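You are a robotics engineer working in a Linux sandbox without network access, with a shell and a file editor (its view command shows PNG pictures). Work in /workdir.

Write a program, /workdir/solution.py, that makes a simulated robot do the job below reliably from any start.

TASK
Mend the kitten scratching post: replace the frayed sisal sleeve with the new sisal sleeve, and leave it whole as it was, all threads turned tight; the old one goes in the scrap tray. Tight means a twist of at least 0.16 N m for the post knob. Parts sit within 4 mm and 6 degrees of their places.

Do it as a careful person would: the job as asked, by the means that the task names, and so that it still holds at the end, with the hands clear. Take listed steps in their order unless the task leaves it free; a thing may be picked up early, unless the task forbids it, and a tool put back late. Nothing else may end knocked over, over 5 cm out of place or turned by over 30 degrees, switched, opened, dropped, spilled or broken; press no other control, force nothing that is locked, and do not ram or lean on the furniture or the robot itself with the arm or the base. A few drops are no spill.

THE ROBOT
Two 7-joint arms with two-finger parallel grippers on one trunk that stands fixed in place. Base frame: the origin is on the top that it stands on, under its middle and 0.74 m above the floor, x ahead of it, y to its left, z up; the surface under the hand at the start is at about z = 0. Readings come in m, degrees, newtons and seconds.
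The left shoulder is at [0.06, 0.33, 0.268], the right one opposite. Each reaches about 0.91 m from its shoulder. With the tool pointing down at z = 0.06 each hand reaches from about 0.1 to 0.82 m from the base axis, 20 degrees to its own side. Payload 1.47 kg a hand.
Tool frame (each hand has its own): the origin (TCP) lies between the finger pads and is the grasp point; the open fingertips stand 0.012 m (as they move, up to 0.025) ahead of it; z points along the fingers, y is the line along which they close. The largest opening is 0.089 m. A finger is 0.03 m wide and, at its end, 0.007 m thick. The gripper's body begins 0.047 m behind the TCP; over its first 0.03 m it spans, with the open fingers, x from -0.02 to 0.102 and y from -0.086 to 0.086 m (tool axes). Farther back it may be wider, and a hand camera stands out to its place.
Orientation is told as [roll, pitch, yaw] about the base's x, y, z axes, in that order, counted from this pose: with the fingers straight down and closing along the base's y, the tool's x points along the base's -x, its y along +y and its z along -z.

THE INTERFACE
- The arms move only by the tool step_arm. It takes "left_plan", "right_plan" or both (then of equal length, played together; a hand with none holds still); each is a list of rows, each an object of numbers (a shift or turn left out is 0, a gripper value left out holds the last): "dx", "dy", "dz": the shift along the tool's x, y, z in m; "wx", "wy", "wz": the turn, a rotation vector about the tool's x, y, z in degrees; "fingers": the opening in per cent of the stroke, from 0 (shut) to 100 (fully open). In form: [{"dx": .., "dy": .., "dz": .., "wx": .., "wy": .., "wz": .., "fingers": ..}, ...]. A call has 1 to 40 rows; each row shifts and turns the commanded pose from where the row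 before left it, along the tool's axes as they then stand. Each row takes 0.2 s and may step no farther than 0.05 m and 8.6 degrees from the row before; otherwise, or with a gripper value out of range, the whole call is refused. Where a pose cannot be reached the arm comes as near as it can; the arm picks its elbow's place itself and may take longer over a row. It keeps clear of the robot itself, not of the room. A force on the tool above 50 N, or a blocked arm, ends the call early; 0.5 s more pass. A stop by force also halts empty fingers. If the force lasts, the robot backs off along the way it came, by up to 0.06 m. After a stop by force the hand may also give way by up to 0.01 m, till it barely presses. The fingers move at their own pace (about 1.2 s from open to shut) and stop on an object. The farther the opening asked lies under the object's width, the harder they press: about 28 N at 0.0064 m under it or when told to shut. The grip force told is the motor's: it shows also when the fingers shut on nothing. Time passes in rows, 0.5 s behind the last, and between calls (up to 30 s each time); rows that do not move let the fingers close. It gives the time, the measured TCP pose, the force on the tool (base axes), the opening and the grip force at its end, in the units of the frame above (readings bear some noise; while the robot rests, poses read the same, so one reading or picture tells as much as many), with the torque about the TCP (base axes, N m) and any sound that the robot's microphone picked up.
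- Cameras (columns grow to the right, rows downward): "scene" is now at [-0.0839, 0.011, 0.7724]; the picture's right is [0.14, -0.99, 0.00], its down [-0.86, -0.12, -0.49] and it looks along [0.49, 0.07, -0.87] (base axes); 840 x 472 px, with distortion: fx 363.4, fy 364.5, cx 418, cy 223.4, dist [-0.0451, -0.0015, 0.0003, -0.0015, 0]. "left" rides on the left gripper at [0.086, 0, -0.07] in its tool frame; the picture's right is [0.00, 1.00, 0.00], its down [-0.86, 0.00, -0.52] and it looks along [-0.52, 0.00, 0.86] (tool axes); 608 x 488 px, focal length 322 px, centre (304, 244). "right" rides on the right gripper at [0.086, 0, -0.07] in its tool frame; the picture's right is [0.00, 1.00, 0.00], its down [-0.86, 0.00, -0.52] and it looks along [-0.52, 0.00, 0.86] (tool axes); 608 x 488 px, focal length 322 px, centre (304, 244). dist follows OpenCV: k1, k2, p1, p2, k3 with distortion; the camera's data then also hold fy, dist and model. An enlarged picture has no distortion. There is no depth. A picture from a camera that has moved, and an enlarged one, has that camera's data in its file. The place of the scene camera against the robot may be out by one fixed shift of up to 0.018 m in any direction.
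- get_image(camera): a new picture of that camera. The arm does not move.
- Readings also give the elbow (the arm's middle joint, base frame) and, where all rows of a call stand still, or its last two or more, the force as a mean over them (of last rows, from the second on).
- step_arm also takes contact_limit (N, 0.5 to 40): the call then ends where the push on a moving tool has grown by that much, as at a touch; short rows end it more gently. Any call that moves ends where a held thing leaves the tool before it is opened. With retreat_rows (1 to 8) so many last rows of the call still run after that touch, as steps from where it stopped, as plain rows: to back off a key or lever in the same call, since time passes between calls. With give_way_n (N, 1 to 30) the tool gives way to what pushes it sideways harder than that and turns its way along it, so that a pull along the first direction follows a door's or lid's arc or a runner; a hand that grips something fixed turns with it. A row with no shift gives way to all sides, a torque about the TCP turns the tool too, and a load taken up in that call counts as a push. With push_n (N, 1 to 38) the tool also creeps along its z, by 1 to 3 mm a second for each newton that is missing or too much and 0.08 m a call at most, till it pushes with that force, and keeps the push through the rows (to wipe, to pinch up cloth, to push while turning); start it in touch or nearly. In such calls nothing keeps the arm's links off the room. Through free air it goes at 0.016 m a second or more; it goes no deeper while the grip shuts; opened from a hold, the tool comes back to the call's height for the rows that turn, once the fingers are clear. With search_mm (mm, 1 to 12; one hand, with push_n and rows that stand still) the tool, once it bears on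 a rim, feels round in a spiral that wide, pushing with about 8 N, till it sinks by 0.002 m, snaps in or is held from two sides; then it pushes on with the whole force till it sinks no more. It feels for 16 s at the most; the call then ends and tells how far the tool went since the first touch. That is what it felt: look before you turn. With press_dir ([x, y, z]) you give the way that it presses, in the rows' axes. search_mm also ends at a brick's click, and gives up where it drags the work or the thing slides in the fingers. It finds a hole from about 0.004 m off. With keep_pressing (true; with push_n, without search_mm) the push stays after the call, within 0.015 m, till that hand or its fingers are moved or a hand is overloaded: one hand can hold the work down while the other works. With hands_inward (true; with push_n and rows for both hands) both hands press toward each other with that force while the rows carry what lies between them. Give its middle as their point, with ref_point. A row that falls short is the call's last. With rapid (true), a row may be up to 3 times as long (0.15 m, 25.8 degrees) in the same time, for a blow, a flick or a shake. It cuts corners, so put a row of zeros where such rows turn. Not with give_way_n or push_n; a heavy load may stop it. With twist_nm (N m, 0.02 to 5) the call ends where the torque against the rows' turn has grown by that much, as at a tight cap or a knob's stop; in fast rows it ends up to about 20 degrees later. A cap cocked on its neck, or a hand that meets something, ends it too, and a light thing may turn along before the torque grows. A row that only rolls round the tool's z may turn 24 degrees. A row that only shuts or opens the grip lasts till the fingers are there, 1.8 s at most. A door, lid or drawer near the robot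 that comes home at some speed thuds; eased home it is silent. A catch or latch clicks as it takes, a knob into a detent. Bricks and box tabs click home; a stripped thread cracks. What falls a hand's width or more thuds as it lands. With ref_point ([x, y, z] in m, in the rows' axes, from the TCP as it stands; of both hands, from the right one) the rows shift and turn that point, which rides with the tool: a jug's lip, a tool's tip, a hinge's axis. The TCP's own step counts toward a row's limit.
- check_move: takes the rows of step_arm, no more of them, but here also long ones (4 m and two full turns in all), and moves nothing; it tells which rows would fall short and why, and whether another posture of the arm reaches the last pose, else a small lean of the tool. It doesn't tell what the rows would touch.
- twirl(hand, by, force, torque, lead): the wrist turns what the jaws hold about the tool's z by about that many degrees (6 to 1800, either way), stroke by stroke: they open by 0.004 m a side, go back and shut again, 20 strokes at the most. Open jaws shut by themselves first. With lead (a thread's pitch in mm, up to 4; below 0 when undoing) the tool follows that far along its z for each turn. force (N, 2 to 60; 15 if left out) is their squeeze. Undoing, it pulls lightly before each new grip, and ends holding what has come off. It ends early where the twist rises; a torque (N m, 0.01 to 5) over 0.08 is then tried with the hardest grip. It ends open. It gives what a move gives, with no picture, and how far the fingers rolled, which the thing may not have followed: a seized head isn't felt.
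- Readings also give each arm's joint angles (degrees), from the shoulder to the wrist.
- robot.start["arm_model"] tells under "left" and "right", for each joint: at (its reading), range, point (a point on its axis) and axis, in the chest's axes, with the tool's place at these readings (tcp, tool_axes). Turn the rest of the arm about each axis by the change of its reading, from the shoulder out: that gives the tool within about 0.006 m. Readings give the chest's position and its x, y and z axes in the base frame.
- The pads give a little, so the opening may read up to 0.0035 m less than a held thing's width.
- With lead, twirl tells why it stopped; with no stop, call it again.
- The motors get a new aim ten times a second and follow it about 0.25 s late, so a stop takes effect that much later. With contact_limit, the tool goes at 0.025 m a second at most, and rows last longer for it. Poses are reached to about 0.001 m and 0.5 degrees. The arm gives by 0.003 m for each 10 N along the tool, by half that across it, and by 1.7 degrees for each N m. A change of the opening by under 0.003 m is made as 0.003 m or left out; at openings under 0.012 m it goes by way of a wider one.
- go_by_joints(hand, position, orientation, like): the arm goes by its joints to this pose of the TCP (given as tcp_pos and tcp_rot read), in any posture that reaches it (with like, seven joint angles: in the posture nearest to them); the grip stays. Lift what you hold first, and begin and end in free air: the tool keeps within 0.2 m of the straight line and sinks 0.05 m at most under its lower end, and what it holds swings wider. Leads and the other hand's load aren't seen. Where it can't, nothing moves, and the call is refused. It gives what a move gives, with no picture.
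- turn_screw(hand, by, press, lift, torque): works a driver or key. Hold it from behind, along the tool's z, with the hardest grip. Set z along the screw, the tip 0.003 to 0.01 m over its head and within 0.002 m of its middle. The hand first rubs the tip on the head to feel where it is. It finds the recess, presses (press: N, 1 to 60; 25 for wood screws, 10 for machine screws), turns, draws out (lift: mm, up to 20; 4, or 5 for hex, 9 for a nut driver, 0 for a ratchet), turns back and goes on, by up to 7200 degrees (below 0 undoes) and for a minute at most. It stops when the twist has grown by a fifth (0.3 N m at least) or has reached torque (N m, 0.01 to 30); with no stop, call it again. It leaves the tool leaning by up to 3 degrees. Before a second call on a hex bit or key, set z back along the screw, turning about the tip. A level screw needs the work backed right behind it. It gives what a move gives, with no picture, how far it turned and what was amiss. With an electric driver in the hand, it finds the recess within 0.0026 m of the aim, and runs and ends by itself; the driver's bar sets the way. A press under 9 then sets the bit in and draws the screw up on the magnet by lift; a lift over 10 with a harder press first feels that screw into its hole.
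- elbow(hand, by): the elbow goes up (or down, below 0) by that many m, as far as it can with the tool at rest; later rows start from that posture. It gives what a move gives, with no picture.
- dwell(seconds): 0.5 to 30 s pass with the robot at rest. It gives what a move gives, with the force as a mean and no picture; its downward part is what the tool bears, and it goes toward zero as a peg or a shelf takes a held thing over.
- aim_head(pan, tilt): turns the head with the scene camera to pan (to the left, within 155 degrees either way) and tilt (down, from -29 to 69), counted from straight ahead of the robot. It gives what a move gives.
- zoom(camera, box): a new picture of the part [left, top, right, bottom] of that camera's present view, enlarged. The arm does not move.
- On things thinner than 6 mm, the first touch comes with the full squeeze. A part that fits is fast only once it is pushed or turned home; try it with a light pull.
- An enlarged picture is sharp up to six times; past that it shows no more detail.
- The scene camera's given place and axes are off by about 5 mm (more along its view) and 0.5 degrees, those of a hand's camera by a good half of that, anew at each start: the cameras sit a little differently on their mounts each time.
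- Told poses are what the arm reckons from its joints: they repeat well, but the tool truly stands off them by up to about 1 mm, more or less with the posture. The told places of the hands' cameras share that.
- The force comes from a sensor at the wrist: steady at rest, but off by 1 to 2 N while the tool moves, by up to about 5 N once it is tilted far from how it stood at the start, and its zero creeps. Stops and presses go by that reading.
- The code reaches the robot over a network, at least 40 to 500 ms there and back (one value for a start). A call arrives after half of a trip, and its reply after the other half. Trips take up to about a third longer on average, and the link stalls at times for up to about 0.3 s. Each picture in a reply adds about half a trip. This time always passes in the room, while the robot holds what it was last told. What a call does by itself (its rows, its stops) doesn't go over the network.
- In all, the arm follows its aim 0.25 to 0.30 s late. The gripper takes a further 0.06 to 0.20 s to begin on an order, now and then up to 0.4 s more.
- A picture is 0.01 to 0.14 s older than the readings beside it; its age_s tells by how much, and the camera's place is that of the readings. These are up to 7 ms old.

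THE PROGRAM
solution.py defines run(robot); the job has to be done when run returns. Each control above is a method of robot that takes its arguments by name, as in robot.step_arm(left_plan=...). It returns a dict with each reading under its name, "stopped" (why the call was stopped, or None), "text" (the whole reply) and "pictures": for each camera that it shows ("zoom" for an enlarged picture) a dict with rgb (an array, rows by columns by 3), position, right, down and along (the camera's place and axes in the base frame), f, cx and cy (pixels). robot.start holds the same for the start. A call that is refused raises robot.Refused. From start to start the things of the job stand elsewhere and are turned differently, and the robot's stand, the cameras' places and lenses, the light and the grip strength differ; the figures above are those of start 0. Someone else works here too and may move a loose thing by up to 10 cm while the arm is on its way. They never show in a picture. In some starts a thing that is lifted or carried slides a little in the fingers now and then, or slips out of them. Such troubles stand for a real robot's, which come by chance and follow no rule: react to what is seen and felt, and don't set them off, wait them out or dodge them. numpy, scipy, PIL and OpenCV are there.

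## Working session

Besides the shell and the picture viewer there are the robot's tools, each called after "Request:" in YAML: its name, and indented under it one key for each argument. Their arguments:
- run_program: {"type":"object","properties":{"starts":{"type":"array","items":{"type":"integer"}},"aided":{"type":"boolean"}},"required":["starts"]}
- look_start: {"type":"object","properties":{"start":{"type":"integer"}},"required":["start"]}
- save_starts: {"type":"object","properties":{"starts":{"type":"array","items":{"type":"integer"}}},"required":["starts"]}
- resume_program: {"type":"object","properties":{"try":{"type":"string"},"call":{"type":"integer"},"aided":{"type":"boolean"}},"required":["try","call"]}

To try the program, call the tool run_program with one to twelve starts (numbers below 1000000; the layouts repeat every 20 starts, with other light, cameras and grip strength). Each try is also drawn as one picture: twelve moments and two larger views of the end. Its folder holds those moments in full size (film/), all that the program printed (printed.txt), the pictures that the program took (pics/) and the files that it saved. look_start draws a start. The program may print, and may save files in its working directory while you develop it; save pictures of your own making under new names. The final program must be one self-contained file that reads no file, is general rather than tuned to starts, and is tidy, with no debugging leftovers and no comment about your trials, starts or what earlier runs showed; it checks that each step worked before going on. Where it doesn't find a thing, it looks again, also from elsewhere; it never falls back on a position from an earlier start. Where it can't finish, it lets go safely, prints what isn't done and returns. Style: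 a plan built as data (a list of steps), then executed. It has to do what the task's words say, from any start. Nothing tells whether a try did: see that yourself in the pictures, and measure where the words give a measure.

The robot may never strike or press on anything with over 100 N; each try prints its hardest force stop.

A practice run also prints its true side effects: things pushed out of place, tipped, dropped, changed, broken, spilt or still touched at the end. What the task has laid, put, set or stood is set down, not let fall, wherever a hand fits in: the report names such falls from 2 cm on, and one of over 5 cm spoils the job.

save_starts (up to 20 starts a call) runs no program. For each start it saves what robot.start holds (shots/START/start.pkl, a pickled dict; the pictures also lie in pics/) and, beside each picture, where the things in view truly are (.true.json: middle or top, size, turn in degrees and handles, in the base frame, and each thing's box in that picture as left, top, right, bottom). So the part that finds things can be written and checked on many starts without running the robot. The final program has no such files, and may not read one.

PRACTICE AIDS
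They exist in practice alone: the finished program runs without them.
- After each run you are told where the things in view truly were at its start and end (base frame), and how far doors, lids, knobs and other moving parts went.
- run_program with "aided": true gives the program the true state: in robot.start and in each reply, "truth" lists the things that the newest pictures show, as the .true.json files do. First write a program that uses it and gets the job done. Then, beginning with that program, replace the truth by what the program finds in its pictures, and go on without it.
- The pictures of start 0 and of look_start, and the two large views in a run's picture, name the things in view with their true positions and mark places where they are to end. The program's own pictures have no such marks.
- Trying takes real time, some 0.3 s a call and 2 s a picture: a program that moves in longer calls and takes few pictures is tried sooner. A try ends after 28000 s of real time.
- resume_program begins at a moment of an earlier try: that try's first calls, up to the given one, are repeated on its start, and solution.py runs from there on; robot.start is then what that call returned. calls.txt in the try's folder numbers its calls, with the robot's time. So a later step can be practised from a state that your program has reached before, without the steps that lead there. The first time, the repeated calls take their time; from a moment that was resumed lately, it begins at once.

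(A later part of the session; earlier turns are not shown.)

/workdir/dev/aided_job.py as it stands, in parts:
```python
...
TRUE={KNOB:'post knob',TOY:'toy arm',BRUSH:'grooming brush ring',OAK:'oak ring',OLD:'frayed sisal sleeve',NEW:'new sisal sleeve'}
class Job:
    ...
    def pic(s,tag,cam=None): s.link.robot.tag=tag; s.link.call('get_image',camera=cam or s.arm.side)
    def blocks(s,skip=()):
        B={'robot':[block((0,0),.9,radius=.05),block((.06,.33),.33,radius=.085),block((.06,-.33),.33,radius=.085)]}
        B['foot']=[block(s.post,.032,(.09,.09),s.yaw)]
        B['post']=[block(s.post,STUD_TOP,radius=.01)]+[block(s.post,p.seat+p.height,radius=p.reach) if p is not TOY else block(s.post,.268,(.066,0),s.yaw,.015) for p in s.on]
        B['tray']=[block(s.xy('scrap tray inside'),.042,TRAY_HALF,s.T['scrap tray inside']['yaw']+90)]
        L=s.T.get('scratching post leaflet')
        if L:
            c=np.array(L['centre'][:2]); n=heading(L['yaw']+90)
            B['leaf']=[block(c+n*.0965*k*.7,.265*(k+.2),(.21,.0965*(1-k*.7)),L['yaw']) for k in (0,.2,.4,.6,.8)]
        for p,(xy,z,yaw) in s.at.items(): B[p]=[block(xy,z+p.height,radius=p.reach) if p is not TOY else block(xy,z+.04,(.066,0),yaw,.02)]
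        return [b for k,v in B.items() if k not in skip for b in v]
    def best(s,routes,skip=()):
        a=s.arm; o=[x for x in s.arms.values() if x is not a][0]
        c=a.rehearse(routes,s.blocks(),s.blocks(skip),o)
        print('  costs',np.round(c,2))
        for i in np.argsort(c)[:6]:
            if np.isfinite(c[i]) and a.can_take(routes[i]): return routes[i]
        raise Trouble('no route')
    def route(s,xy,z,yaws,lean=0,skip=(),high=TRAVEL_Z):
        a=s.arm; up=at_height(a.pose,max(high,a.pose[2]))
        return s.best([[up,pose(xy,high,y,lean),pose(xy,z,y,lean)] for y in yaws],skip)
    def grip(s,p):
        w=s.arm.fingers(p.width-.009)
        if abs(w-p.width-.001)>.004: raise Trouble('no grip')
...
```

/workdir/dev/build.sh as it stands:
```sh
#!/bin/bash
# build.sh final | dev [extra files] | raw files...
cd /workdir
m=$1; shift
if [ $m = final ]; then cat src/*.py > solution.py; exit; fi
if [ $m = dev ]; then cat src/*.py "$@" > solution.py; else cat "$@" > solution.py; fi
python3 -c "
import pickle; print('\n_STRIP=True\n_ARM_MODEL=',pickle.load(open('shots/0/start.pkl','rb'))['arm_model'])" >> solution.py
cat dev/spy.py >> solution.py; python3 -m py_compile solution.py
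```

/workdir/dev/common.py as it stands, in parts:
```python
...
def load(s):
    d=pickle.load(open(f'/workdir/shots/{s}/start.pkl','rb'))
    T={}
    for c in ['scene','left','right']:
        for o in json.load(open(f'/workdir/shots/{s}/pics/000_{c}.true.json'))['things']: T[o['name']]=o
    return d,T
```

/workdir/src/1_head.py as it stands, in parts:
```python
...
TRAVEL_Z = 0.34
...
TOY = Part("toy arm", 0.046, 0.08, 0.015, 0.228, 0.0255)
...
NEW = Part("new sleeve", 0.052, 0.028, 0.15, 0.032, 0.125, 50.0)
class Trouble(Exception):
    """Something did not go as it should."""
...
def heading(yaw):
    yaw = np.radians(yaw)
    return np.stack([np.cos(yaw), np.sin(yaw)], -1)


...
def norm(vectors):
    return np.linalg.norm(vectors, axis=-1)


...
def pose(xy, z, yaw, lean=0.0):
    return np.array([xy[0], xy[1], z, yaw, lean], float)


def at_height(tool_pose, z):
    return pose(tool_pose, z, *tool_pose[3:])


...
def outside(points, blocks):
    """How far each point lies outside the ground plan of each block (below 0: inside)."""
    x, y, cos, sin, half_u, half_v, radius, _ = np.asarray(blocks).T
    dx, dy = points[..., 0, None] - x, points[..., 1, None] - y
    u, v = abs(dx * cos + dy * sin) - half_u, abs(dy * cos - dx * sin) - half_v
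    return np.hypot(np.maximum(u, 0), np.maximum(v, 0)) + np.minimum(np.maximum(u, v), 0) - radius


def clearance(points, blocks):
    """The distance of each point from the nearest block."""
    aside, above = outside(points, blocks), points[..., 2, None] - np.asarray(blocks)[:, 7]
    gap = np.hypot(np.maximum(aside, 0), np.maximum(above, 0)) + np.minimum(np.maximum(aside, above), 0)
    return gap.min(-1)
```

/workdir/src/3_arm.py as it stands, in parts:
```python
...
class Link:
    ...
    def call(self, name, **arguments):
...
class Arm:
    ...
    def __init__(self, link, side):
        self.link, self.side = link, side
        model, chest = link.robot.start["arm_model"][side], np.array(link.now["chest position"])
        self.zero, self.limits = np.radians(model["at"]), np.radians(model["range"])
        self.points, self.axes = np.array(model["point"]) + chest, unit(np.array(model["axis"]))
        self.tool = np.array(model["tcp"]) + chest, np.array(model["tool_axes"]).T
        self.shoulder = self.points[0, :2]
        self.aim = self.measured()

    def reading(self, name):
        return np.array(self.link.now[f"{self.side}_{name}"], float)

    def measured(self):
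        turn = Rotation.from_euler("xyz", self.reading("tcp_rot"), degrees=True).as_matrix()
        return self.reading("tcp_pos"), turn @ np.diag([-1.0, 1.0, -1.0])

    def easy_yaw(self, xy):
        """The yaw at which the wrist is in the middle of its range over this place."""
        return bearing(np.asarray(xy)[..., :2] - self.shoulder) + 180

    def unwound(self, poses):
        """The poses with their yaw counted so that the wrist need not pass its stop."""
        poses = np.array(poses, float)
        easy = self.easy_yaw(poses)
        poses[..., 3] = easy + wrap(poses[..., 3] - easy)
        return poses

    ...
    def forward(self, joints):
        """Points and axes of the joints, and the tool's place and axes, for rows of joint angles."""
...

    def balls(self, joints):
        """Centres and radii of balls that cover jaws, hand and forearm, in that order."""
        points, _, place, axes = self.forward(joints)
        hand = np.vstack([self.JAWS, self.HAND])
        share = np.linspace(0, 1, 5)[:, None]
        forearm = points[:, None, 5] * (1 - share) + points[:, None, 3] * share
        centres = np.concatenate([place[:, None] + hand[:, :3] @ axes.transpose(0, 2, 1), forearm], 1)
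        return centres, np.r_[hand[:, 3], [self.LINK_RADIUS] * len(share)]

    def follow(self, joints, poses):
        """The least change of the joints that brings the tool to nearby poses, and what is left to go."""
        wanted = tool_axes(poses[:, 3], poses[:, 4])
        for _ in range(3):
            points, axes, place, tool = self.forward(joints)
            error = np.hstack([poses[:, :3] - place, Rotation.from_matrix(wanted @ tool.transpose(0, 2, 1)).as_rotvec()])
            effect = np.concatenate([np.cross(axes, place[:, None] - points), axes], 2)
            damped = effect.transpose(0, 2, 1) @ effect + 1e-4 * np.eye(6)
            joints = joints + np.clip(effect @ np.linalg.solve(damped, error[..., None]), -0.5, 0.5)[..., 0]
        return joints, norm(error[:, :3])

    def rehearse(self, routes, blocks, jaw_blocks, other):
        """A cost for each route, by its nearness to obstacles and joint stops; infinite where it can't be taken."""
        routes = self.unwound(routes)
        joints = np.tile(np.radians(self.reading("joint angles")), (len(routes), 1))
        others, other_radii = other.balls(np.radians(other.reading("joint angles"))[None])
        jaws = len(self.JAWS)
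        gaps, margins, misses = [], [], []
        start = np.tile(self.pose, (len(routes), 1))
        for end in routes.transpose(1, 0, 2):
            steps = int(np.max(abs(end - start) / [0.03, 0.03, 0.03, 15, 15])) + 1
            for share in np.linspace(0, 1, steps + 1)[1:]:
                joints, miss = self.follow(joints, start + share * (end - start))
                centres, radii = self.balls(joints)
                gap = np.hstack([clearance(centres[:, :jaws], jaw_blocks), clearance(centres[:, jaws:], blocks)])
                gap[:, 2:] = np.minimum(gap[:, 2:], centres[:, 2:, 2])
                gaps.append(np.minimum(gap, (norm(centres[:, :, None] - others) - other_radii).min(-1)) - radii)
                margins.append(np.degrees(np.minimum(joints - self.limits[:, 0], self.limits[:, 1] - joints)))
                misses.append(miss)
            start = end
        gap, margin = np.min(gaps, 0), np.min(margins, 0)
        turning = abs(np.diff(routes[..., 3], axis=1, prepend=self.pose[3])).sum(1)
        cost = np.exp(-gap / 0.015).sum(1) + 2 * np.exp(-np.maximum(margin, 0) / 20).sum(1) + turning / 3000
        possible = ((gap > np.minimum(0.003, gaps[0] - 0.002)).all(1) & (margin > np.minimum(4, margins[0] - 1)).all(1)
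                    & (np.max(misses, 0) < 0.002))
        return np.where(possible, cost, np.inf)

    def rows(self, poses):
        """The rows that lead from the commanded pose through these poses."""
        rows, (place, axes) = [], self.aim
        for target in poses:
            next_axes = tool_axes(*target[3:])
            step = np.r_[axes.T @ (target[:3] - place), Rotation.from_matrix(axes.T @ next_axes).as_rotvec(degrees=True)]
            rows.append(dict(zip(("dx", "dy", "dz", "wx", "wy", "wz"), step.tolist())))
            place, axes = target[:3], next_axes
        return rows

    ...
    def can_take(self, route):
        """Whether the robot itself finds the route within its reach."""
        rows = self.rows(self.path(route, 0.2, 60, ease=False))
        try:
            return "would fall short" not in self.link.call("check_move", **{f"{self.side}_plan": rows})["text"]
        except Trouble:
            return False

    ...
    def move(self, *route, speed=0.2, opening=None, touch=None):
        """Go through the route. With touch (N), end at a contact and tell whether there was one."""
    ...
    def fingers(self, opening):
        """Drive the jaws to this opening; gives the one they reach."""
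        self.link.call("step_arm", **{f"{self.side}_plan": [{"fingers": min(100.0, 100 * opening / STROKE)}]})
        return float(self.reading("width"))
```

Request:
run_program:
  starts: [1]
  aided: true

```text
start 1: the program ran to its end; ended at 312 s after 55 calls; force stops 0; side effects: claw brush is still touched; picture: runs/007_start1/film.png
truly, at the start (base frame, m): new sisal sleeve middle [0.248, 0.255, 0.085], turned 156.0 degrees; oak ring middle [0.29, 0.07, 0.19], turned -90.0 degrees; grooming brush ring middle [0.29, 0.07, 0.213], turned -90.0 degrees; toy arm middle [0.29, 0.07, 0.248], turned -90.0 degrees; post knob middle [0.29, 0.07, 0.257], turned -90.0 degrees; frayed sisal sleeve middle [0.29, 0.07, 0.107], turned -90.0 degrees; scrap tray inside top [0.29, -0.128, 0.014], turned -90.0 degrees; scratching post leaflet middle [0.591, 0.112, 0.133], turned -97.0 degrees; scrap tray middle [0.29, -0.128, 0.026], turned -90.0 degrees
truly, at the end (base frame, m): new sisal sleeve middle [0.248, 0.255, 0.085], turned 156.0 degrees; oak ring middle [0.29, 0.07, 0.19], turned -90.0 degrees; grooming brush ring middle [0.29, 0.069, 0.283], turned -90.0 degrees; toy arm middle [0.471, -0.359, 0.02], turned -120.0 degrees; post knob middle [0.341, -0.262, 0.014], turned 103.0 degrees; frayed sisal sleeve middle [0.29, 0.07, 0.107], turned -90.0 degrees; scrap tray inside top [0.29, -0.128, 0.014], turned -90.0 degrees; kitten post foot middle [0.29, 0.07, 0.133], turned -90.0 degrees; mending board middle [0.29, 0.07, 0.005], turned -90.0 degrees; scrap tray middle [0.29, -0.128, 0.026], turned -90.0 degrees; scratching post leaflet middle [0.591, 0.112, 0.133], turned -97.0 degrees
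 2.86 2.96 3.25 3.46]
 0.55 0.66 0.97 1.83]
TROUBLE no route real 471 s
```

```bash
cd /workdir/runs/007_start1; grep -v "pic" log.txt | cut -c1-190 | tail -42
```

```text
      T post knob [0.337, -0.237, 0.326] 126.0 1
   #24 step_ r t249.2 [0.3403, -0.2629, 0.0448] [-0.1, 0.1, 80.1] F [-0.2, -0.5, -0.4] w 0.0353 27.9 q [-42, -21, 64, 164, 38, 32, 87] 
      T post knob [0.34, -0.263, 0.03] 103.0 1
   #26 step_ r t252.5 [0.3402, -0.2626, 0.0288] [0.0, 0.1, 80.1] F [-0.2, -0.3, 0.2] w 0.0353 27.6 q [-46, -16, 68, 164, 35, 26, 89] stopped in row 9 (right hand): TOUCH
      T post knob [0.34, -0.262, 0.014] 103.0 1
   #27 step_ r t254.2 [0.3404, -0.2626, 0.0288] [0.0, 0.1, 80.1] F [0.2, -0.4, -0.6] w 0.0605 0.2 q [-47, -16, 68, 164, 35, 26, 89] 
      T post knob [0.341, -0.262, 0.014] 103.0 0
   #28 step_ r t256.2 [0.3397, -0.2631, 0.0885] [0.0, 0.1, 80.1] F [-0.4, -0.3, -0.4] w 0.0605 0.1 q [-35, -33, 54, 162, 38, 46, 85] 
== take toy arm
  costs [1.23  inf]
   #30 check every row is in reach
   #31 step_ r t265.7 [0.2901, 0.0693, 0.29] [0.1, -0.2, -90.2] F [0.2, -0.8, -0.2] w 0.0703 0.0 q [13, -5, 46, 110, 3, 73, -32] 
   #33 step_ r t267.6 [0.2908, 0.0685, 0.2783] [0.0, 0.0, -90.0] F [-0.2, -0.6, 0.1] w 0.0703 0.0 q [13, -5, 45, 112, 4, 71, -33] 
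   #34 step_ r t269.5 [0.2904, 0.0694, 0.254] [0.0, 0.0, -90.0] F [-0.4, -0.6, -0.2] w 0.0703 0.0 q [13, -4, 46, 116, 3, 67, -32] 
   #35 step_ r t272.0 [0.2905, 0.0693, 0.2539] [0.0, 0.0, -90.0] F [-0.3, -0.6, -0.1] w 0.0461 27.4 q [13, -4, 46, 116, 3, 67, -32] 
      T toy arm [0.291, 0.07, 0.248] -90.0 0
   #37 step_ r t274.9 [0.2905, 0.0689, 0.2928] [0.0, 0.1, -90.0] F [0.3, -0.4, -1.1] w 0.0461 26.9 q [13, -5, 45, 110, 4, 73, -33] 
      T toy arm [0.291, 0.07, 0.287] -90.0 0
  costs [ inf  inf 1.14 0.75 0.62 0.57 0.55 0.53 0.53 0.52 0.51 0.51 0.51 0.51
 0.55 0.66 0.97 1.83]
   #38 check every row is in reach
      T toy arm [0.29, 0.07, 0.287] -90.0 0
   #39 step_ r t282.9 [0.4709, -0.3592, 0.0398] [-0.1, -0.1, -119.7] F [0.2, -0.4, -0.5] w 0.0461 27.7 q [-9, 10, 5, 141, -2, 29, -63] 
      T toy arm [0.471, -0.359, 0.034] -120.0 0
      T toy arm [0.471, -0.358, 0.034] -120.0 0
   #41 step_ r t286.0 [0.4712, -0.3592, 0.026] [-0.1, 0.0, -119.7] F [0.0, -0.1, 0.2] w 0.0461 27.2 q [-9, 12, 4, 141, -2, 27, -63] stopped in row 8 (right hand): TOUCH
      T toy arm [0.471, -0.359, 0.02] -120.0 0
   #42 step_ r t287.7 [0.4712, -0.3592, 0.026] [-0.1, 0.0, -119.7] F [0.0, -0.1, 0.1] w 0.0701 0.2 q [-9, 12, 4, 141, -2, 27, -63] 
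   #43 step_ r t289.6 [0.4701, -0.3601, 0.0748] [0.0, 0.0, -120.2] F [-0.2, -0.4, 0.0] w 0.0701 0.0 q [-9, 4, 5, 140, -1, 35, -64] 
== take brush ring
  costs [0.63 0.64 0.7  0.99  inf 1.15 0.75 0.66 0.64 0.62]
   #45 check every row is in reach
   #46 step_ r t296.8 [0.2904, 0.0699, 0.289] [0.1, 0.1, -126.1] F [-0.3, -0.1, -0.6] w 0.0749 0.1 q [9, -5, 49, 111, 4, 73, 3] 
   #48 step_ r t299.3 [0.2905, 0.0692, 0.2498] [0.1, 0.1, -126.1] F [-0.1, -0.2, -0.4] w 0.0749 0.1 q [10, -4, 49, 116, 3, 66, 4] 
   #49 step_ r t301.2 [0.2908, 0.07, 0.2251] [0.1, 0.1, -126.1] F [0.1, -0.4, -0.2] w 0.0749 0.1 q [10, -2, 49, 119, 2, 62, 5] 
   #50 step_ r t302.9 [0.2907, 0.07, 0.2249] [0.1, 0.1, -126.1] F [-0.6, -0.1, 0.0] w 0.0511 24.0 q [10, -2, 49, 119, 2, 62, 5] 
      T grooming brush ring [0.29, 0.069, 0.213] -90.0 0
   #52 step_ r t306.6 [0.2905, 0.0697, 0.2944] [0.1, 0.2, -126.1] F [0.0, -0.3, -0.7] w 0.0511 24.1 q [10, -5, 48, 110, 4, 74, 3] 
      T grooming brush ring [0.29, 0.069, 0.283] -90.0 0
  costs [inf inf inf inf inf inf inf inf inf inf inf inf inf inf inf inf inf inf]
TROUBLE no route
   #53 dwell r t310.6 [0.2905, 0.0697, 0.2944] [0.1, 0.1, -126.1] F [0.2, -0.2, -0.8] w 0.0511 24.5 q [10, -5, 48, 110, 4, 74, 3] 
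```

```bash
cd /workdir/dev
sed -i "s/B={'robot':\[block((0,0),.9,radius=.05),/B={'robot':[block((0,0),.12,radius=.06),block((-.01,0),.9,radius=.03),/" aided_job.py
cat > carry_test.py <<'E'
def run(robot):
    s=Job(robot)
    s.post=s.xy(TOY); s.yaw=s.T['toy arm']['yaw']; s.at[NEW]=(s.xy(NEW),.01,0)
    for h,a in s.arms.items():
        xy=a.shoulder+.4*heading(50*np.sign(a.shoulder[1]))
        a.move(pose(xy,.48,a.easy_yaw(xy)))
    s.pic('survey','scene')
    a=s.arm=s.arms['left' if s.post[0]>.4 else 'right']; p=NEW
    def rel():
        t=s.T[TRUE[p]]; x,R=a.measured(); print('  rel',s.link.now['t'],np.round(1000*R.T@(np.array(t['centre'])-x),1),t['tilt'])
    try:
        e=a.easy_yaw(s.post)
        for z,y in((.44,e-90),(.32,e-90),(.32,e+90),(.44,e+90)):
            a.move(pose(s.post,z,y)); s.pic('calib')
        for k in range(3):
            xy,z,yaw=s.at[p]
            a.move(at_height(a.pose,TRAVEL_Z),pose(xy,TRAVEL_Z,a.easy_yaw(xy)),opening=.089); s.pic('above new')
            xy=s.xy(p); s.at[p]=(xy,z,yaw)
            r=s.route(xy,z+p.grip,np.arange(0,360,20),p.lean,[p])
            a.move(r[0],r[1],at_height(r[2],z+p.height+.055)); s.pic('hover '+p.name)
            s.at[p]=(s.xy(p),s.T[TRUE[p]]['foot_top_z'][0],0)
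            if norm(s.xy(p)-xy)<.006: break
        xy,z,_=s.at[p]
        g=pose(xy,z+p.grip,r[2][3],p.lean)
        a.move(g,speed=.025,touch=5); s.pic('around '+p.name); s.grip(p); s.pic('gripped '+p.name); rel()
        a.move(at_height(g,g[2]+.03),speed=.05);rel()
        a.move(at_height(g,.42),speed=.15);rel()
        for i in range(4):
            a.move(pose(s.post,.42,g[3],50),speed=.15);rel()
            a.move(at_height(g,.42),speed=.15);rel()
        s.pic('carried'); a.move(at_height(g,g[2]+.02));rel(); a.move(at_height(g,g[2]-.01),speed=.02,touch=4);rel(); a.fingers(.089)
    except Trouble as e:
        print('TROUBLE',e); s.link.call('dwell',seconds=3); s.pic('trouble'); s.pic('trouble','scene')
E
./build.sh raw src/1_head.py src/3_arm.py dev/aided_job.py dev/carry_test.py; sed -i "s/print('  costs',np.round(c,2))/print('  costs',np.round(c,2).tolist())/" aided_job.py ../solution.py
```

```text
(no output)
```

Request:
run_program:
  starts: [0,2,3,4,5,9]
  aided: true

```text
start 0: the program ran to its end; ended at 39 s after 15 calls; force stops 0; side effects: none; picture: runs/008_start0/film.png
truly, at the start (base frame, m): new sisal sleeve middle [0.214, 0.248, 0.085], turned -9.0 degrees; oak ring middle [0.29, 0.07, 0.19], turned -90.0 degrees; grooming brush ring middle [0.29, 0.07, 0.213], turned -90.0 degrees; toy arm middle [0.29, 0.07, 0.248], turned -90.0 degrees; post knob middle [0.29, 0.07, 0.257], turned -90.0 degrees; frayed sisal sleeve middle [0.29, 0.07, 0.107], turned -90.0 degrees; scrap tray inside top [0.29, -0.128, 0.014], turned -90.0 degrees; kitten post foot middle [0.29, 0.07, 0.133], turned -90.0 degrees
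truly, at the end (base frame, m): new sisal sleeve middle [0.214, 0.248, 0.085], turned -9.0 degrees; oak ring middle [0.29, 0.07, 0.19], turned -90.0 degrees; grooming brush ring middle [0.29, 0.07, 0.213], turned -90.0 degrees; toy arm middle [0.29, 0.07, 0.248], turned -90.0 degrees; post knob middle [0.29, 0.07, 0.257], turned -90.0 degrees; frayed sisal sleeve middle [0.29, 0.07, 0.107], turned -90.0 degrees; scrap tray inside top [0.29, -0.128, 0.014], turned -90.0 degrees; kitten post foot middle [0.29, 0.07, 0.133], turned -90.0 degrees; mending board middle [0.29, 0.07, 0.005], turned -90.0 degrees
TROUBLE the right arm fell short of its pose real 37 s

start 2: the program ran to its end; ended at 82 s after 34 calls; force stops 0; side effects: none; picture: runs/008_start2/film.png
truly, at the start (base frame, m): new sisal sleeve middle [0.266, 0.215, 0.085], turned 178.0 degrees; oak ring middle [0.29, 0.02, 0.19], turned -90.0 degrees; grooming brush ring middle [0.29, 0.02, 0.213], turned -90.0 degrees; toy arm middle [0.29, 0.02, 0.248], turned -90.0 degrees; post knob middle [0.29, 0.02, 0.257], turned -90.0 degrees; frayed sisal sleeve middle [0.29, 0.02, 0.107], turned -90.0 degrees; scrap tray inside top [0.29, -0.178, 0.014], turned -90.0 degrees; scrap tray middle [0.29, -0.178, 0.026], turned -90.0 degrees; scratching post leaflet middle [0.56, -0.032, 0.133], turned -89.0 degrees; kitten post foot middle [0.29, 0.02, 0.133], turned -90.0 degrees
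truly, at the end (base frame, m): new sisal sleeve middle [0.266, 0.215, 0.085], turned 178.0 degrees; oak ring middle [0.29, 0.02, 0.19], turned -90.0 degrees; grooming brush ring middle [0.29, 0.02, 0.213], turned -90.0 degrees; toy arm middle [0.29, 0.02, 0.248], turned -90.0 degrees; post knob middle [0.29, 0.02, 0.257], turned -90.0 degrees; frayed sisal sleeve middle [0.29, 0.02, 0.107], turned -90.0 degrees; scrap tray inside top [0.29, -0.178, 0.014], turned -90.0 degrees; kitten post foot middle [0.29, 0.02, 0.133], turned -90.0 degrees; mending board middle [0.29, 0.02, 0.005], turned -90.0 degrees; scratching post leaflet middle [0.56, -0.032, 0.133], turned -89.0 degrees; scrap tray middle [0.29, -0.178, 0.026], turned -90.0 degrees
 real 96 s

start 3: the program ran to its end; ended at 34 s after 15 calls; force stops 0; side effects: none; picture: runs/008_start3/film.png
truly, at the start (base frame, m): new sisal sleeve middle [0.219, 0.322, 0.085], turned 96.0 degrees; oak ring middle [0.24, 0.17, 0.19], turned -90.0 degrees; grooming brush ring middle [0.24, 0.17, 0.213], turned -90.0 degrees; toy arm middle [0.24, 0.17, 0.248], turned -90.0 degrees; post knob middle [0.24, 0.17, 0.257], turned -90.0 degrees; frayed sisal sleeve middle [0.24, 0.17, 0.107], turned -90.0 degrees; scrap tray inside top [0.24, -0.028, 0.014], turned -90.0 degrees; scratching post leaflet middle [0.508, 0.151, 0.133], turned -81.0 degrees; kitten post foot middle [0.24, 0.17, 0.133], turned -90.0 degrees; scrap tray middle [0.24, -0.028, 0.026], turned -90.0 degrees; mending board middle [0.24, 0.17, 0.005], turned -90.0 degrees
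truly, at the end (base frame, m): new sisal sleeve middle [0.219, 0.322, 0.085], turned 96.0 degrees; oak ring middle [0.24, 0.17, 0.19], turned -90.0 degrees; grooming brush ring middle [0.24, 0.17, 0.213], turned -90.0 degrees; toy arm middle [0.24, 0.17, 0.248], turned -90.0 degrees; post knob middle [0.24, 0.17, 0.257], turned -90.0 degrees; frayed sisal sleeve middle [0.24, 0.17, 0.107], turned -90.0 degrees; scrap tray inside top [0.24, -0.028, 0.014], turned -90.0 degrees; kitten post foot middle [0.24, 0.17, 0.133], turned -90.0 degrees; mending board middle [0.24, 0.17, 0.005], turned -90.0 degrees; scratching post leaflet middle [0.508, 0.151, 0.133], turned -81.0 degrees; scrap tray middle [0.24, -0.028, 0.026], turned -90.0 degrees
TROUBLE the right arm fell short of its pose real 33 s

start 4: the program ran to its end; ended at 39 s after 16 calls; force stops 0; side effects: none; picture: runs/008_start4/film.png
truly, at the start (base frame, m): new sisal sleeve middle [0.217, 0.283, 0.085], turned -155.0 degrees; oak ring middle [0.29, 0.07, 0.19], turned -90.0 degrees; grooming brush ring middle [0.29, 0.07, 0.213], turned -90.0 degrees; toy arm middle [0.29, 0.07, 0.248], turned -90.0 degrees; post knob middle [0.29, 0.07, 0.257], turned -90.0 degrees; frayed sisal sleeve middle [0.29, 0.07, 0.107], turned -90.0 degrees; scrap tray inside top [0.29, -0.128, 0.014], turned -90.0 degrees
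truly, at the end (base frame, m): new sisal sleeve middle [0.217, 0.283, 0.085], turned -155.0 degrees; oak ring middle [0.29, 0.07, 0.19], turned -90.0 degrees; grooming brush ring middle [0.29, 0.07, 0.213], turned -90.0 degrees; toy arm middle [0.29, 0.07, 0.248], turned -90.0 degrees; post knob middle [0.29, 0.07, 0.257], turned -90.0 degrees; frayed sisal sleeve middle [0.29, 0.07, 0.107], turned -90.0 degrees; scrap tray inside top [0.29, -0.128, 0.014], turned -90.0 degrees; kitten post foot middle [0.29, 0.07, 0.133], turned -90.0 degrees; mending board middle [0.29, 0.07, 0.005], turned -90.0 degrees
TROUBLE no route real 38 s

start 5: the program ran to its end; ended at 37 s after 16 calls; force stops 0; side effects: none; picture: runs/008_start5/film.png
truly, at the start (base frame, m): new sisal sleeve middle [0.23, 0.224, 0.085], turned -173.0 degrees; oak ring middle [0.29, 0.07, 0.19], turned -90.0 degrees; grooming brush ring middle [0.29, 0.07, 0.213], turned -90.0 degrees; toy arm middle [0.29, 0.07, 0.248], turned -90.0 degrees; post knob middle [0.29, 0.07, 0.257], turned -90.0 degrees; frayed sisal sleeve middle [0.29, 0.07, 0.107], turned -90.0 degrees; scrap tray inside top [0.29, -0.128, 0.014], turned -90.0 degrees
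truly, at the end (base frame, m): new sisal sleeve middle [0.23, 0.224, 0.085], turned -173.0 degrees; oak ring middle [0.29, 0.07, 0.19], turned -90.0 degrees; grooming brush ring middle [0.29, 0.07, 0.213], turned -90.0 degrees; toy arm middle [0.29, 0.07, 0.248], turned -90.0 degrees; post knob middle [0.29, 0.07, 0.257], turned -90.0 degrees; frayed sisal sleeve middle [0.29, 0.07, 0.107], turned -90.0 degrees; scrap tray inside top [0.29, -0.128, 0.014], turned -90.0 degrees; kitten post foot middle [0.29, 0.07, 0.133], turned -90.0 degrees; mending board middle [0.29, 0.07, 0.005], turned -90.0 degrees; scratching post leaflet middle [0.564, 0.154, 0.133], turned -79.0 degrees
TROUBLE no route real 37 s

start 9: the program ran to its end; ended at 37 s after 15 calls; force stops 0; side effects: none; picture: runs/008_start9/film.png
truly, at the start (base frame, m): new sisal sleeve middle [0.634, -0.017, 0.085], turned -119.0 degrees; oak ring middle [0.47, 0.01, 0.19], turned 180.0 degrees; grooming brush ring middle [0.47, 0.01, 0.213], turned -180.0 degrees; toy arm middle [0.47, 0.01, 0.248], turned -180.0 degrees; post knob middle [0.47, 0.01, 0.257], turned -180.0 degrees; frayed sisal sleeve middle [0.47, 0.01, 0.107], turned -180.0 degrees; scrap tray inside top [0.272, 0.01, 0.014], turned 180.0 degrees; scratching post leaflet middle [0.39, -0.331, 0.133], turned -179.0 degrees
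truly, at the end (base frame, m): new sisal sleeve middle [0.634, -0.017, 0.085], turned -119.0 degrees; oak ring middle [0.47, 0.01, 0.19], turned 180.0 degrees; grooming brush ring middle [0.47, 0.01, 0.213], turned -180.0 degrees; toy arm middle [0.47, 0.01, 0.248], turned -180.0 degrees; post knob middle [0.47, 0.01, 0.257], turned -180.0 degrees; frayed sisal sleeve middle [0.47, 0.01, 0.107], turned -180.0 degrees; scrap tray inside top [0.272, 0.01, 0.014], turned 180.0 degrees; kitten post foot middle [0.47, 0.01, 0.133], turned 180.0 degrees; mending board middle [0.47, 0.01, 0.005], turned -180.0 degrees
TROUBLE the left arm fell short of its pose real 36 s
```

```bash
cd /workdir/runs; for d in 008* 009* 010* 011* 012* 013*; do echo $d; grep "rel\|TROUBLE\|heard" $d/log.txt | cut -c1-60 | tr '\n' ' ' | sed 's/  */ /g; s/rel//g'; echo; done
```

```text
008_start0
TROUBLE the right arm fell short of its pose 
008_start2
  48.4 [38.8 0.1 31.9] 0  50.6 [38.6 -0.4 32. ] 0  53.6 [38. 0.6 31.9] 0  56.3 [38.7 0.7 31.8] 0  58.9 [38.1 0.1 32. ] 0  61.5 [38.5 0.1 31.5] 0  64.2 [38.7 0.3 32.3] 0  66.8 [37.8 0.3 32.3] 0  69.4 [38.7 0.1 31.9] 0  72.0 [38.6 -0. 32.4] 0  74.7 [39. -0. 32.2] 0  77.7 [38.2 0.6 31.8] 0  80.0 [38.9 -0.1 31.9] 0 
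008_start3
TROUBLE the right arm fell short of its pose 
008_start4
TROUBLE no route 
008_start5
TROUBLE no route 
008_start9
TROUBLE the left arm fell short of its pose 
009*

010*

011*

012*

013*
grep: 009*/log.txt: No such file or directory
grep: 010*/log.txt: No such file or directory
grep: 011*/log.txt: No such file or directory
grep: 012*/log.txt: No such file or directory
grep: 013*/log.txt: No such file or directory
```

```bash
cd /workdir/runs; for s in 0 3 4 9; do echo $s; grep -v "pic\|dwell" 008_start$s/log.txt | cut -c1-220 | tail -n +7 | tail -5; done
```

```text
0
   #12 step_ r t34.6 [0.2184, 0.2403, 0.341] [0.1, 0.0, -101.5] F [0.3, -0.3, 0.0] w 0.0887 0.0 q [46, 32, 46, 64, -22, 93, 8] 
TROUBLE the right arm fell short of its pose
3
   #12 step_ r t29.8 [0.2259, 0.2694, 0.3399] [0.2, -0.2, -74.2] F [-0.8, 0.3, -0.1] w 0.0888 0.0 q [47, 51, 74, 46, -51, 107, -13] 
TROUBLE the right arm fell short of its pose
4
   #12 step_ r t34.7 [0.2168, 0.2832, 0.3406] [-0.1, -0.2, -104.1] F [-0.2, -0.1, 0.2] w 0.0889 0.1 q [61, 46, 40, 38, -28, 103, 9] 
  costs [inf, inf, inf, inf, inf, inf, inf, inf, inf, inf, inf, inf, inf, inf, inf, inf, inf, inf]
TROUBLE no route
9
   #12 step_ l t33.0 [0.6027, -0.0112, 0.3394] [0.1, -0.1, 163.8] F [0.3, 0.3, 0.1] w 0.089 0.1 q [32, 52, -2, 21, 1, 108, 16] 
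TROUBLE the left arm fell short of its pose
```

```bash
cd /workdir && python3 - <<'E'
s=open('src/3_arm.py').read()
a=s.index('    def balls(self'); b=s.index('    def follow(')
s=s[:a]+'''    def balls(self, joints):
        """Centres and radii of balls that cover the load, jaws, hand and forearm, in that order."""
        points, _, place, axes = self.forward(joints)
        hand = np.vstack([self.load, self.JAWS, self.HAND])
        share = np.linspace(0, 1, 5)[:, None]
        forearm = points[:, None, 5] * (1 - share) + points[:, None, 3] * share
        centres = np.concatenate([place[:, None] + hand[:, :3] @ axes.transpose(0, 2, 1), forearm], 1)
        return centres, np.r_[hand[:, 3], [self.LINK_RADIUS] * len(share)]

'''+s[b:]
a=s.index('    def rehearse('); b=s.index('    def rows(')
s=s[:a]+'''    def rehearse(self, routes, blocks, other):
        """A cost for each route, by its nearness to obstacles and joint stops; infinite where it can't be taken.

        On an upright leg the jaws and the load may come near whatever stands right beneath them.
        """
        routes, blocks = self.unwound(routes), np.array(blocks)
        joints = np.tile(np.radians(self.reading("joint angles")), (len(routes), 1))
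        others, other_radii = other.balls(np.radians(other.reading("joint angles"))[None])
        tips, jaws = len(self.load) + 2, len(self.load) + len(self.JAWS)
        gaps, margins, misses, length = [], [], [], 0
        start = np.tile(self.pose, (len(routes), 1))
        for end in routes.transpose(1, 0, 2):
            upright = norm((end - start)[:, :2]).max() < 0.02
            beside = blocks[(outside(end, blocks) > 0.005).all(0)] if upright else blocks
            steps = int(np.max(abs(end - start) / [0.025, 0.025, 0.03, 15, 15])) + 1
            for share in np.linspace(0, 1, steps + 1)[bool(gaps):]:
                joints, miss = self.follow(joints, start + share * (end - start))
                centres, radii = self.balls(joints)
                gap = np.hstack([clearance(centres[:, :jaws], beside), clearance(centres[:, jaws:], blocks)])
                gap[:, tips:] = np.minimum(gap[:, tips:], centres[:, tips:, 2])
                gaps.append(np.minimum(gap, (norm(centres[:, :, None] - others) - other_radii).min(-1)) - radii)
                margins.append(np.degrees(np.minimum(joints - self.limits[:, 0], self.limits[:, 1] - joints)))
                misses.append(miss)
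            length = length + norm((end - start) / [1, 1, 1, 600, 600])
            start = end
        gap, margin = np.min(gaps, 0), np.min(margins, 0)
        cost = np.exp(-gap / 0.015).sum(1) + 2 * np.exp(-np.maximum(margin, 0) / 20).sum(1) + 0.2 * length
        possible = ((gap > np.minimum(0.003, gaps[0] - 0.002)).all(1) & (margin > np.minimum(4, margins[0] - 1)).all(1)
                    & (np.max(misses, 0) < 0.002))
        return np.where(possible, cost, np.inf)

    def routes(self, goals, rise):
        """Ways to each goal that end with a descent by rise: direct, or over a higher middle stretch."""
        here, routes = self.pose, []
        for goal in self.unwound(goals):
            entry = at_height(goal, goal[2] + rise)
            for z, inset in ((0.0, 0.3), (0.2, 0.0), (0.33, 0.0), (0.33, 0.3), (0.42, 0.0), (0.42, 0.3), (0.42, 0.5)):
                first, second = here + inset * (entry - here), entry + inset * (here - entry)
                routes.append([here, at_height(first, max(z, first[2])), at_height(second, max(z, second[2])),
                               entry, goal])
        return np.array(routes)

'''+s[b:]
s=s.replace("        self.aim = self.measured()\n\n    def reading","        self.aim = self.measured()\n        self.load = np.zeros((0, 4))\n\n    def reading")
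open('src/3_arm.py','w').write(s)
E
cat > dev/carry_test.py <<'E'
def travel(s,goals,rise,arms,**k):
    opts=[]
    for a in arms:
        o=[x for x in s.arms.values() if x is not a][0]
        R=a.routes(goals,rise); c=a.rehearse(R,s.blocks(),o); print('  costs',a.side,np.round(c.reshape(len(goals),-1).min(1),2).tolist())
        opts+=[(ci,i,a,R[i]) for i,ci in enumerate(c) if np.isfinite(ci)]
    for c,i,a,r in sorted(opts,key=lambda o:o[0])[:10]:
        if a.can_take(r):
            s.arm=a; a.move(*r[1:-1],**k); return r[-1]
    raise Trouble('no route')
def run(robot):
    s=Job(robot)
    s.post=s.xy(TOY); s.yaw=s.T['toy arm']['yaw']; s.at[NEW]=(s.xy(NEW),.01,0)
    def rest(a):
        xy=a.shoulder+.4*heading(50*np.sign(a.shoulder[1]))
        a.move(pose(xy,.48,a.easy_yaw(xy)))
    for a in s.arms.values(): rest(a)
    s.pic('survey','scene'); p=NEW
    def rel():
        t=s.T[TRUE[p]]; x,R=a.measured(); print('  rel',s.link.now['t'],np.round(1000*R.T@(np.array(t['centre'])-x)).astype(int),t['tilt'])
    try:
        arms=list(s.arms.values())
        for k in range(3):
            xy,z,yaw=s.at[p]
            g=travel(s,[pose(xy,z+p.grip,y,50) for y in range(0,360,20)],.125,arms,opening=.089); a=s.arm; arms=[a]; s.pic('hover '+p.name)
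            if norm(s.xy(p)-xy)<.006: a.move(at_height(g,.215)); s.pic('hover2 '+p.name)
            s.at[p]=(s.xy(p),s.T[TRUE[p]]['foot_top_z'][0],0)
            if norm(s.xy(p)-xy)<.006: break
            print('MOVED')
        a.move(g,speed=.025,touch=5); s.pic('around '+p.name); s.grip(p); s.pic('gripped '+p.name); rel()
        a.move(at_height(g,g[2]+.03),speed=.05);rel(); del s.at[p]
        a.load=np.array([[*(np.array([np.sin(.873),0,np.cos(.873)])*d),.03] for d in (0,.05,.1)])
        for i in range(3):
            travel(s,[pose(s.post,.42,y,50) for y in range(0,360,20)],0,arms,speed=.15);rel()
            if i==0: s.pic('carried')
            travel(s,[g],.03,arms,speed=.15);rel()
        s.pic('carried'); a.move(at_height(g,g[2]-.01),speed=.02,touch=4);rel(); a.fingers(.089); a.load=a.load[:0]; a.move(at_height(g,.25))
        s.at[p]=(g[:2],z,0)
        e=a.easy_yaw(s.post)
        for z,y in((.44,e-90),(.32,e-90),(.32,e+90),(.44,e+90)):
            travel(s,[pose(s.post,z,y)],0,arms); s.pic('calib')
    except Trouble as e:
        print('TROUBLE',e); s.link.call('dwell',seconds=3); s.pic('trouble'); s.pic('trouble','scene')
E
dev/build.sh raw src/1_head.py src/3_arm.py dev/aided_job.py dev/carry_test.py
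```

```text
(no output)
```

Request:
run_program:
  starts: [0,3,4,5,6,7,9,10]
  aided: true

```text
start 0: the program ran to its end; ended at 55 s after 27 calls; force stops 0; side effects: none; picture: runs/009_start0/film.png
truly, at the start (base frame, m): new sisal sleeve middle [0.214, 0.248, 0.085], turned -9.0 degrees; oak ring middle [0.29, 0.07, 0.19], turned -90.0 degrees; grooming brush ring middle [0.29, 0.07, 0.213], turned -90.0 degrees; toy arm middle [0.29, 0.07, 0.248], turned -90.0 degrees; post knob middle [0.29, 0.07, 0.257], turned -90.0 degrees; frayed sisal sleeve middle [0.29, 0.07, 0.107], turned -90.0 degrees; scrap tray inside top [0.29, -0.128, 0.014], turned -90.0 degrees; kitten post foot middle [0.29, 0.07, 0.133], turned -90.0 degrees
truly, at the end (base frame, m): new sisal sleeve middle [0.215, 0.248, 0.085], turned -20.0 degrees; oak ring middle [0.29, 0.07, 0.19], turned -90.0 degrees; grooming brush ring middle [0.29, 0.07, 0.213], turned -90.0 degrees; toy arm middle [0.29, 0.07, 0.248], turned -90.0 degrees; post knob middle [0.29, 0.07, 0.257], turned -90.0 degrees; frayed sisal sleeve middle [0.29, 0.07, 0.107], turned -90.0 degrees; scrap tray inside top [0.29, -0.128, 0.014], turned -90.0 degrees; kitten post foot middle [0.29, 0.07, 0.133], turned -90.0 degrees; mending board middle [0.29, 0.07, 0.005], turned -90.0 degrees
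TROUBLE the part has left the fingers real 68 s

start 3: the program ran to its end; ended at 77 s after 42 calls; force stops 0; side effects: none; picture: runs/009_start3/film.png
truly, at the start (base frame, m): new sisal sleeve middle [0.219, 0.322, 0.085], turned 96.0 degrees; oak ring middle [0.24, 0.17, 0.19], turned -90.0 degrees; grooming brush ring middle [0.24, 0.17, 0.213], turned -90.0 degrees; toy arm middle [0.24, 0.17, 0.248], turned -90.0 degrees; post knob middle [0.24, 0.17, 0.257], turned -90.0 degrees; frayed sisal sleeve middle [0.24, 0.17, 0.107], turned -90.0 degrees; scrap tray inside top [0.24, -0.028, 0.014], turned -90.0 degrees; scratching post leaflet middle [0.508, 0.151, 0.133], turned -81.0 degrees; kitten post foot middle [0.24, 0.17, 0.133], turned -90.0 degrees; scrap tray middle [0.24, -0.028, 0.026], turned -90.0 degrees; mending board middle [0.24, 0.17, 0.005], turned -90.0 degrees
truly, at the end (base frame, m): new sisal sleeve middle [0.22, 0.322, 0.085], turned 101.0 degrees; oak ring middle [0.24, 0.17, 0.19], turned -90.0 degrees; grooming brush ring middle [0.24, 0.17, 0.213], turned -90.0 degrees; toy arm middle [0.24, 0.17, 0.248], turned -90.0 degrees; post knob middle [0.24, 0.17, 0.257], turned -90.0 degrees; frayed sisal sleeve middle [0.24, 0.17, 0.107], turned -90.0 degrees; scrap tray inside top [0.24, -0.028, 0.014], turned -90.0 degrees; kitten post foot middle [0.24, 0.17, 0.133], turned -90.0 degrees; mending board middle [0.24, 0.17, 0.005], turned -90.0 degrees; scratching post leaflet middle [0.508, 0.151, 0.133], turned -81.0 degrees
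 real 87 s

start 4: the program ran to its end; ended at 85 s after 42 calls; force stops 0; side effects: none; picture: runs/009_start4/film.png
truly, at the start (base frame, m): new sisal sleeve middle [0.217, 0.283, 0.085], turned -155.0 degrees; oak ring middle [0.29, 0.07, 0.19], turned -90.0 degrees; grooming brush ring middle [0.29, 0.07, 0.213], turned -90.0 degrees; toy arm middle [0.29, 0.07, 0.248], turned -90.0 degrees; post knob middle [0.29, 0.07, 0.257], turned -90.0 degrees; frayed sisal sleeve middle [0.29, 0.07, 0.107], turned -90.0 degrees; scrap tray inside top [0.29, -0.128, 0.014], turned -90.0 degrees
truly, at the end (base frame, m): new sisal sleeve middle [0.217, 0.282, 0.085], turned -155.0 degrees; oak ring middle [0.29, 0.07, 0.19], turned -90.0 degrees; grooming brush ring middle [0.29, 0.07, 0.213], turned -90.0 degrees; toy arm middle [0.29, 0.07, 0.248], turned -90.0 degrees; post knob middle [0.29, 0.07, 0.257], turned -90.0 degrees; frayed sisal sleeve middle [0.29, 0.07, 0.107], turned -90.0 degrees; scrap tray inside top [0.29, -0.128, 0.014], turned -90.0 degrees; kitten post foot middle [0.29, 0.07, 0.133], turned -90.0 degrees; mending board middle [0.29, 0.07, 0.005], turned -90.0 degrees
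 real 94 s

start 5: the program ran to its end; ended at 34 s after 18 calls; force stops 0; side effects: none; picture: runs/009_start5/film.png
truly, at the start (base frame, m): new sisal sleeve middle [0.23, 0.224, 0.085], turned -173.0 degrees; oak ring middle [0.29, 0.07, 0.19], turned -90.0 degrees; grooming brush ring middle [0.29, 0.07, 0.213], turned -90.0 degrees; toy arm middle [0.29, 0.07, 0.248], turned -90.0 degrees; post knob middle [0.29, 0.07, 0.257], turned -90.0 degrees; frayed sisal sleeve middle [0.29, 0.07, 0.107], turned -90.0 degrees; scrap tray inside top [0.29, -0.128, 0.014], turned -90.0 degrees
truly, at the end (base frame, m): new sisal sleeve middle [0.235, 0.329, 0.036], turned 177.0 degrees; oak ring middle [0.29, 0.07, 0.19], turned -90.0 degrees; grooming brush ring middle [0.29, 0.07, 0.213], turned -90.0 degrees; toy arm middle [0.29, 0.07, 0.248], turned -90.0 degrees; post knob middle [0.29, 0.07, 0.257], turned -90.0 degrees; frayed sisal sleeve middle [0.29, 0.07, 0.107], turned -90.0 degrees; scrap tray inside top [0.29, -0.128, 0.014], turned -90.0 degrees; kitten post foot middle [0.29, 0.07, 0.133], turned -90.0 degrees; mending board middle [0.29, 0.07, 0.005], turned -90.0 degrees
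TROUBLE the part has left the fingers real 38 s

start 6: the program ran to its end; ended at 62 s after 27 calls; force stops 0; side effects: none; picture: runs/009_start6/film.png
truly, at the start (base frame, m): new sisal sleeve middle [0.203, 0.217, 0.085], turned -12.0 degrees; oak ring middle [0.29, 0.07, 0.19], turned -90.0 degrees; grooming brush ring middle [0.29, 0.07, 0.213], turned -90.0 degrees; toy arm middle [0.29, 0.07, 0.248], turned -90.0 degrees; post knob middle [0.29, 0.07, 0.257], turned -90.0 degrees; frayed sisal sleeve middle [0.29, 0.07, 0.107], turned -90.0 degrees; scrap tray inside top [0.29, -0.128, 0.014], turned -90.0 degrees; scrap tray middle [0.29, -0.128, 0.026], turned -90.0 degrees; kitten post foot middle [0.29, 0.07, 0.133], turned -90.0 degrees
truly, at the end (base frame, m): new sisal sleeve middle [0.205, 0.217, 0.085], turned -5.0 degrees; oak ring middle [0.29, 0.07, 0.19], turned -90.0 degrees; grooming brush ring middle [0.29, 0.07, 0.213], turned -90.0 degrees; toy arm middle [0.29, 0.07, 0.248], turned -90.0 degrees; post knob middle [0.29, 0.07, 0.257], turned -90.0 degrees; frayed sisal sleeve middle [0.29, 0.07, 0.107], turned -90.0 degrees; scrap tray inside top [0.29, -0.128, 0.014], turned -90.0 degrees; kitten post foot middle [0.29, 0.07, 0.133], turned -90.0 degrees; mending board middle [0.29, 0.07, 0.005], turned -90.0 degrees; scratching post leaflet middle [0.583, 0.187, 0.133], turned -89.0 degrees; scrap tray middle [0.29, -0.128, 0.026], turned -90.0 degrees
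TROUBLE the part has left the fingers real 70 s

start 7: the program ran to its end; ended at 81 s after 42 calls; force stops 0; side effects: none; picture: runs/009_start7/film.png
truly, at the start (base frame, m): new sisal sleeve middle [0.21, 0.293, 0.085], turned 123.0 degrees; oak ring middle [0.29, 0.12, 0.19], turned -90.0 degrees; grooming brush ring middle [0.29, 0.12, 0.213], turned -90.0 degrees; toy arm middle [0.29, 0.12, 0.248], turned -90.0 degrees; post knob middle [0.29, 0.12, 0.257], turned -90.0 degrees; frayed sisal sleeve middle [0.29, 0.12, 0.107], turned -90.0 degrees; scrap tray inside top [0.29, -0.078, 0.014], turned -90.0 degrees; scrap tray middle [0.29, -0.078, 0.026], turned -90.0 degrees; scratching post leaflet middle [0.575, 0.168, 0.133], turned -99.0 degrees; kitten post foot middle [0.29, 0.12, 0.133], turned -90.0 degrees
truly, at the end (base frame, m): new sisal sleeve middle [0.207, 0.291, 0.085], turned 129.0 degrees; oak ring middle [0.29, 0.12, 0.19], turned -90.0 degrees; grooming brush ring middle [0.29, 0.12, 0.213], turned -90.0 degrees; toy arm middle [0.29, 0.12, 0.248], turned -90.0 degrees; post knob middle [0.29, 0.12, 0.257], turned -90.0 degrees; frayed sisal sleeve middle [0.29, 0.12, 0.107], turned -90.0 degrees; scrap tray inside top [0.29, -0.078, 0.014], turned -90.0 degrees; kitten post foot middle [0.29, 0.12, 0.133], turned -90.0 degrees; mending board middle [0.29, 0.12, 0.005], turned -90.0 degrees
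 real 97 s

start 9: the program ran to its end; ended at 79 s after 42 calls; force stops 0; side effects: none; picture: runs/009_start9/film.png
truly, at the start (base frame, m): new sisal sleeve middle [0.634, -0.017, 0.085], turned -119.0 degrees; oak ring middle [0.47, 0.01, 0.19], turned 180.0 degrees; grooming brush ring middle [0.47, 0.01, 0.213], turned -180.0 degrees; toy arm middle [0.47, 0.01, 0.248], turned -180.0 degrees; post knob middle [0.47, 0.01, 0.257], turned -180.0 degrees; frayed sisal sleeve middle [0.47, 0.01, 0.107], turned -180.0 degrees; scrap tray inside top [0.272, 0.01, 0.014], turned 180.0 degrees; scratching post leaflet middle [0.39, -0.331, 0.133], turned -179.0 degrees
truly, at the end (base frame, m): new sisal sleeve middle [0.635, -0.017, 0.085], turned -119.0 degrees; oak ring middle [0.47, 0.01, 0.19], turned 180.0 degrees; grooming brush ring middle [0.47, 0.01, 0.213], turned -180.0 degrees; toy arm middle [0.47, 0.01, 0.248], turned -180.0 degrees; post knob middle [0.47, 0.01, 0.257], turned -180.0 degrees; frayed sisal sleeve middle [0.47, 0.01, 0.107], turned -180.0 degrees; scrap tray inside top [0.272, 0.01, 0.014], turned -180.0 degrees; kitten post foot middle [0.47, 0.01, 0.133], turned -180.0 degrees; mending board middle [0.47, 0.01, 0.005], turned -180.0 degrees
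 real 96 s

start 10: the program ran to its end; ended at 82 s after 42 calls; force stops 0; side effects: none; picture: runs/009_start10/film.png
truly, at the start (base frame, m): new sisal sleeve middle [0.311, 0.247, 0.085], turned -64.0 degrees; oak ring middle [0.29, 0.07, 0.19], turned -90.0 degrees; grooming brush ring middle [0.29, 0.07, 0.213], turned -90.0 degrees; toy arm middle [0.29, 0.07, 0.248], turned -90.0 degrees; post knob middle [0.29, 0.07, 0.257], turned -90.0 degrees; frayed sisal sleeve middle [0.29, 0.07, 0.107], turned -90.0 degrees; scrap tray inside top [0.29, -0.128, 0.014], turned -90.0 degrees; kitten post foot middle [0.29, 0.07, 0.133], turned -90.0 degrees
truly, at the end (base frame, m): new sisal sleeve middle [0.311, 0.246, 0.085], turned -63.0 degrees; oak ring middle [0.29, 0.07, 0.19], turned -90.0 degrees; grooming brush ring middle [0.29, 0.07, 0.213], turned -90.0 degrees; toy arm middle [0.29, 0.07, 0.248], turned -90.0 degrees; post knob middle [0.29, 0.07, 0.257], turned -90.0 degrees; frayed sisal sleeve middle [0.29, 0.07, 0.107], turned -90.0 degrees; scrap tray inside top [0.29, -0.128, 0.014], turned -90.0 degrees; kitten post foot middle [0.29, 0.07, 0.133], turned -90.0 degrees; mending board middle [0.29, 0.07, 0.005], turned -90.0 degrees; scratching post leaflet middle [0.56, 0.114, 0.133], turned -83.0 degrees
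 real 92 s
```

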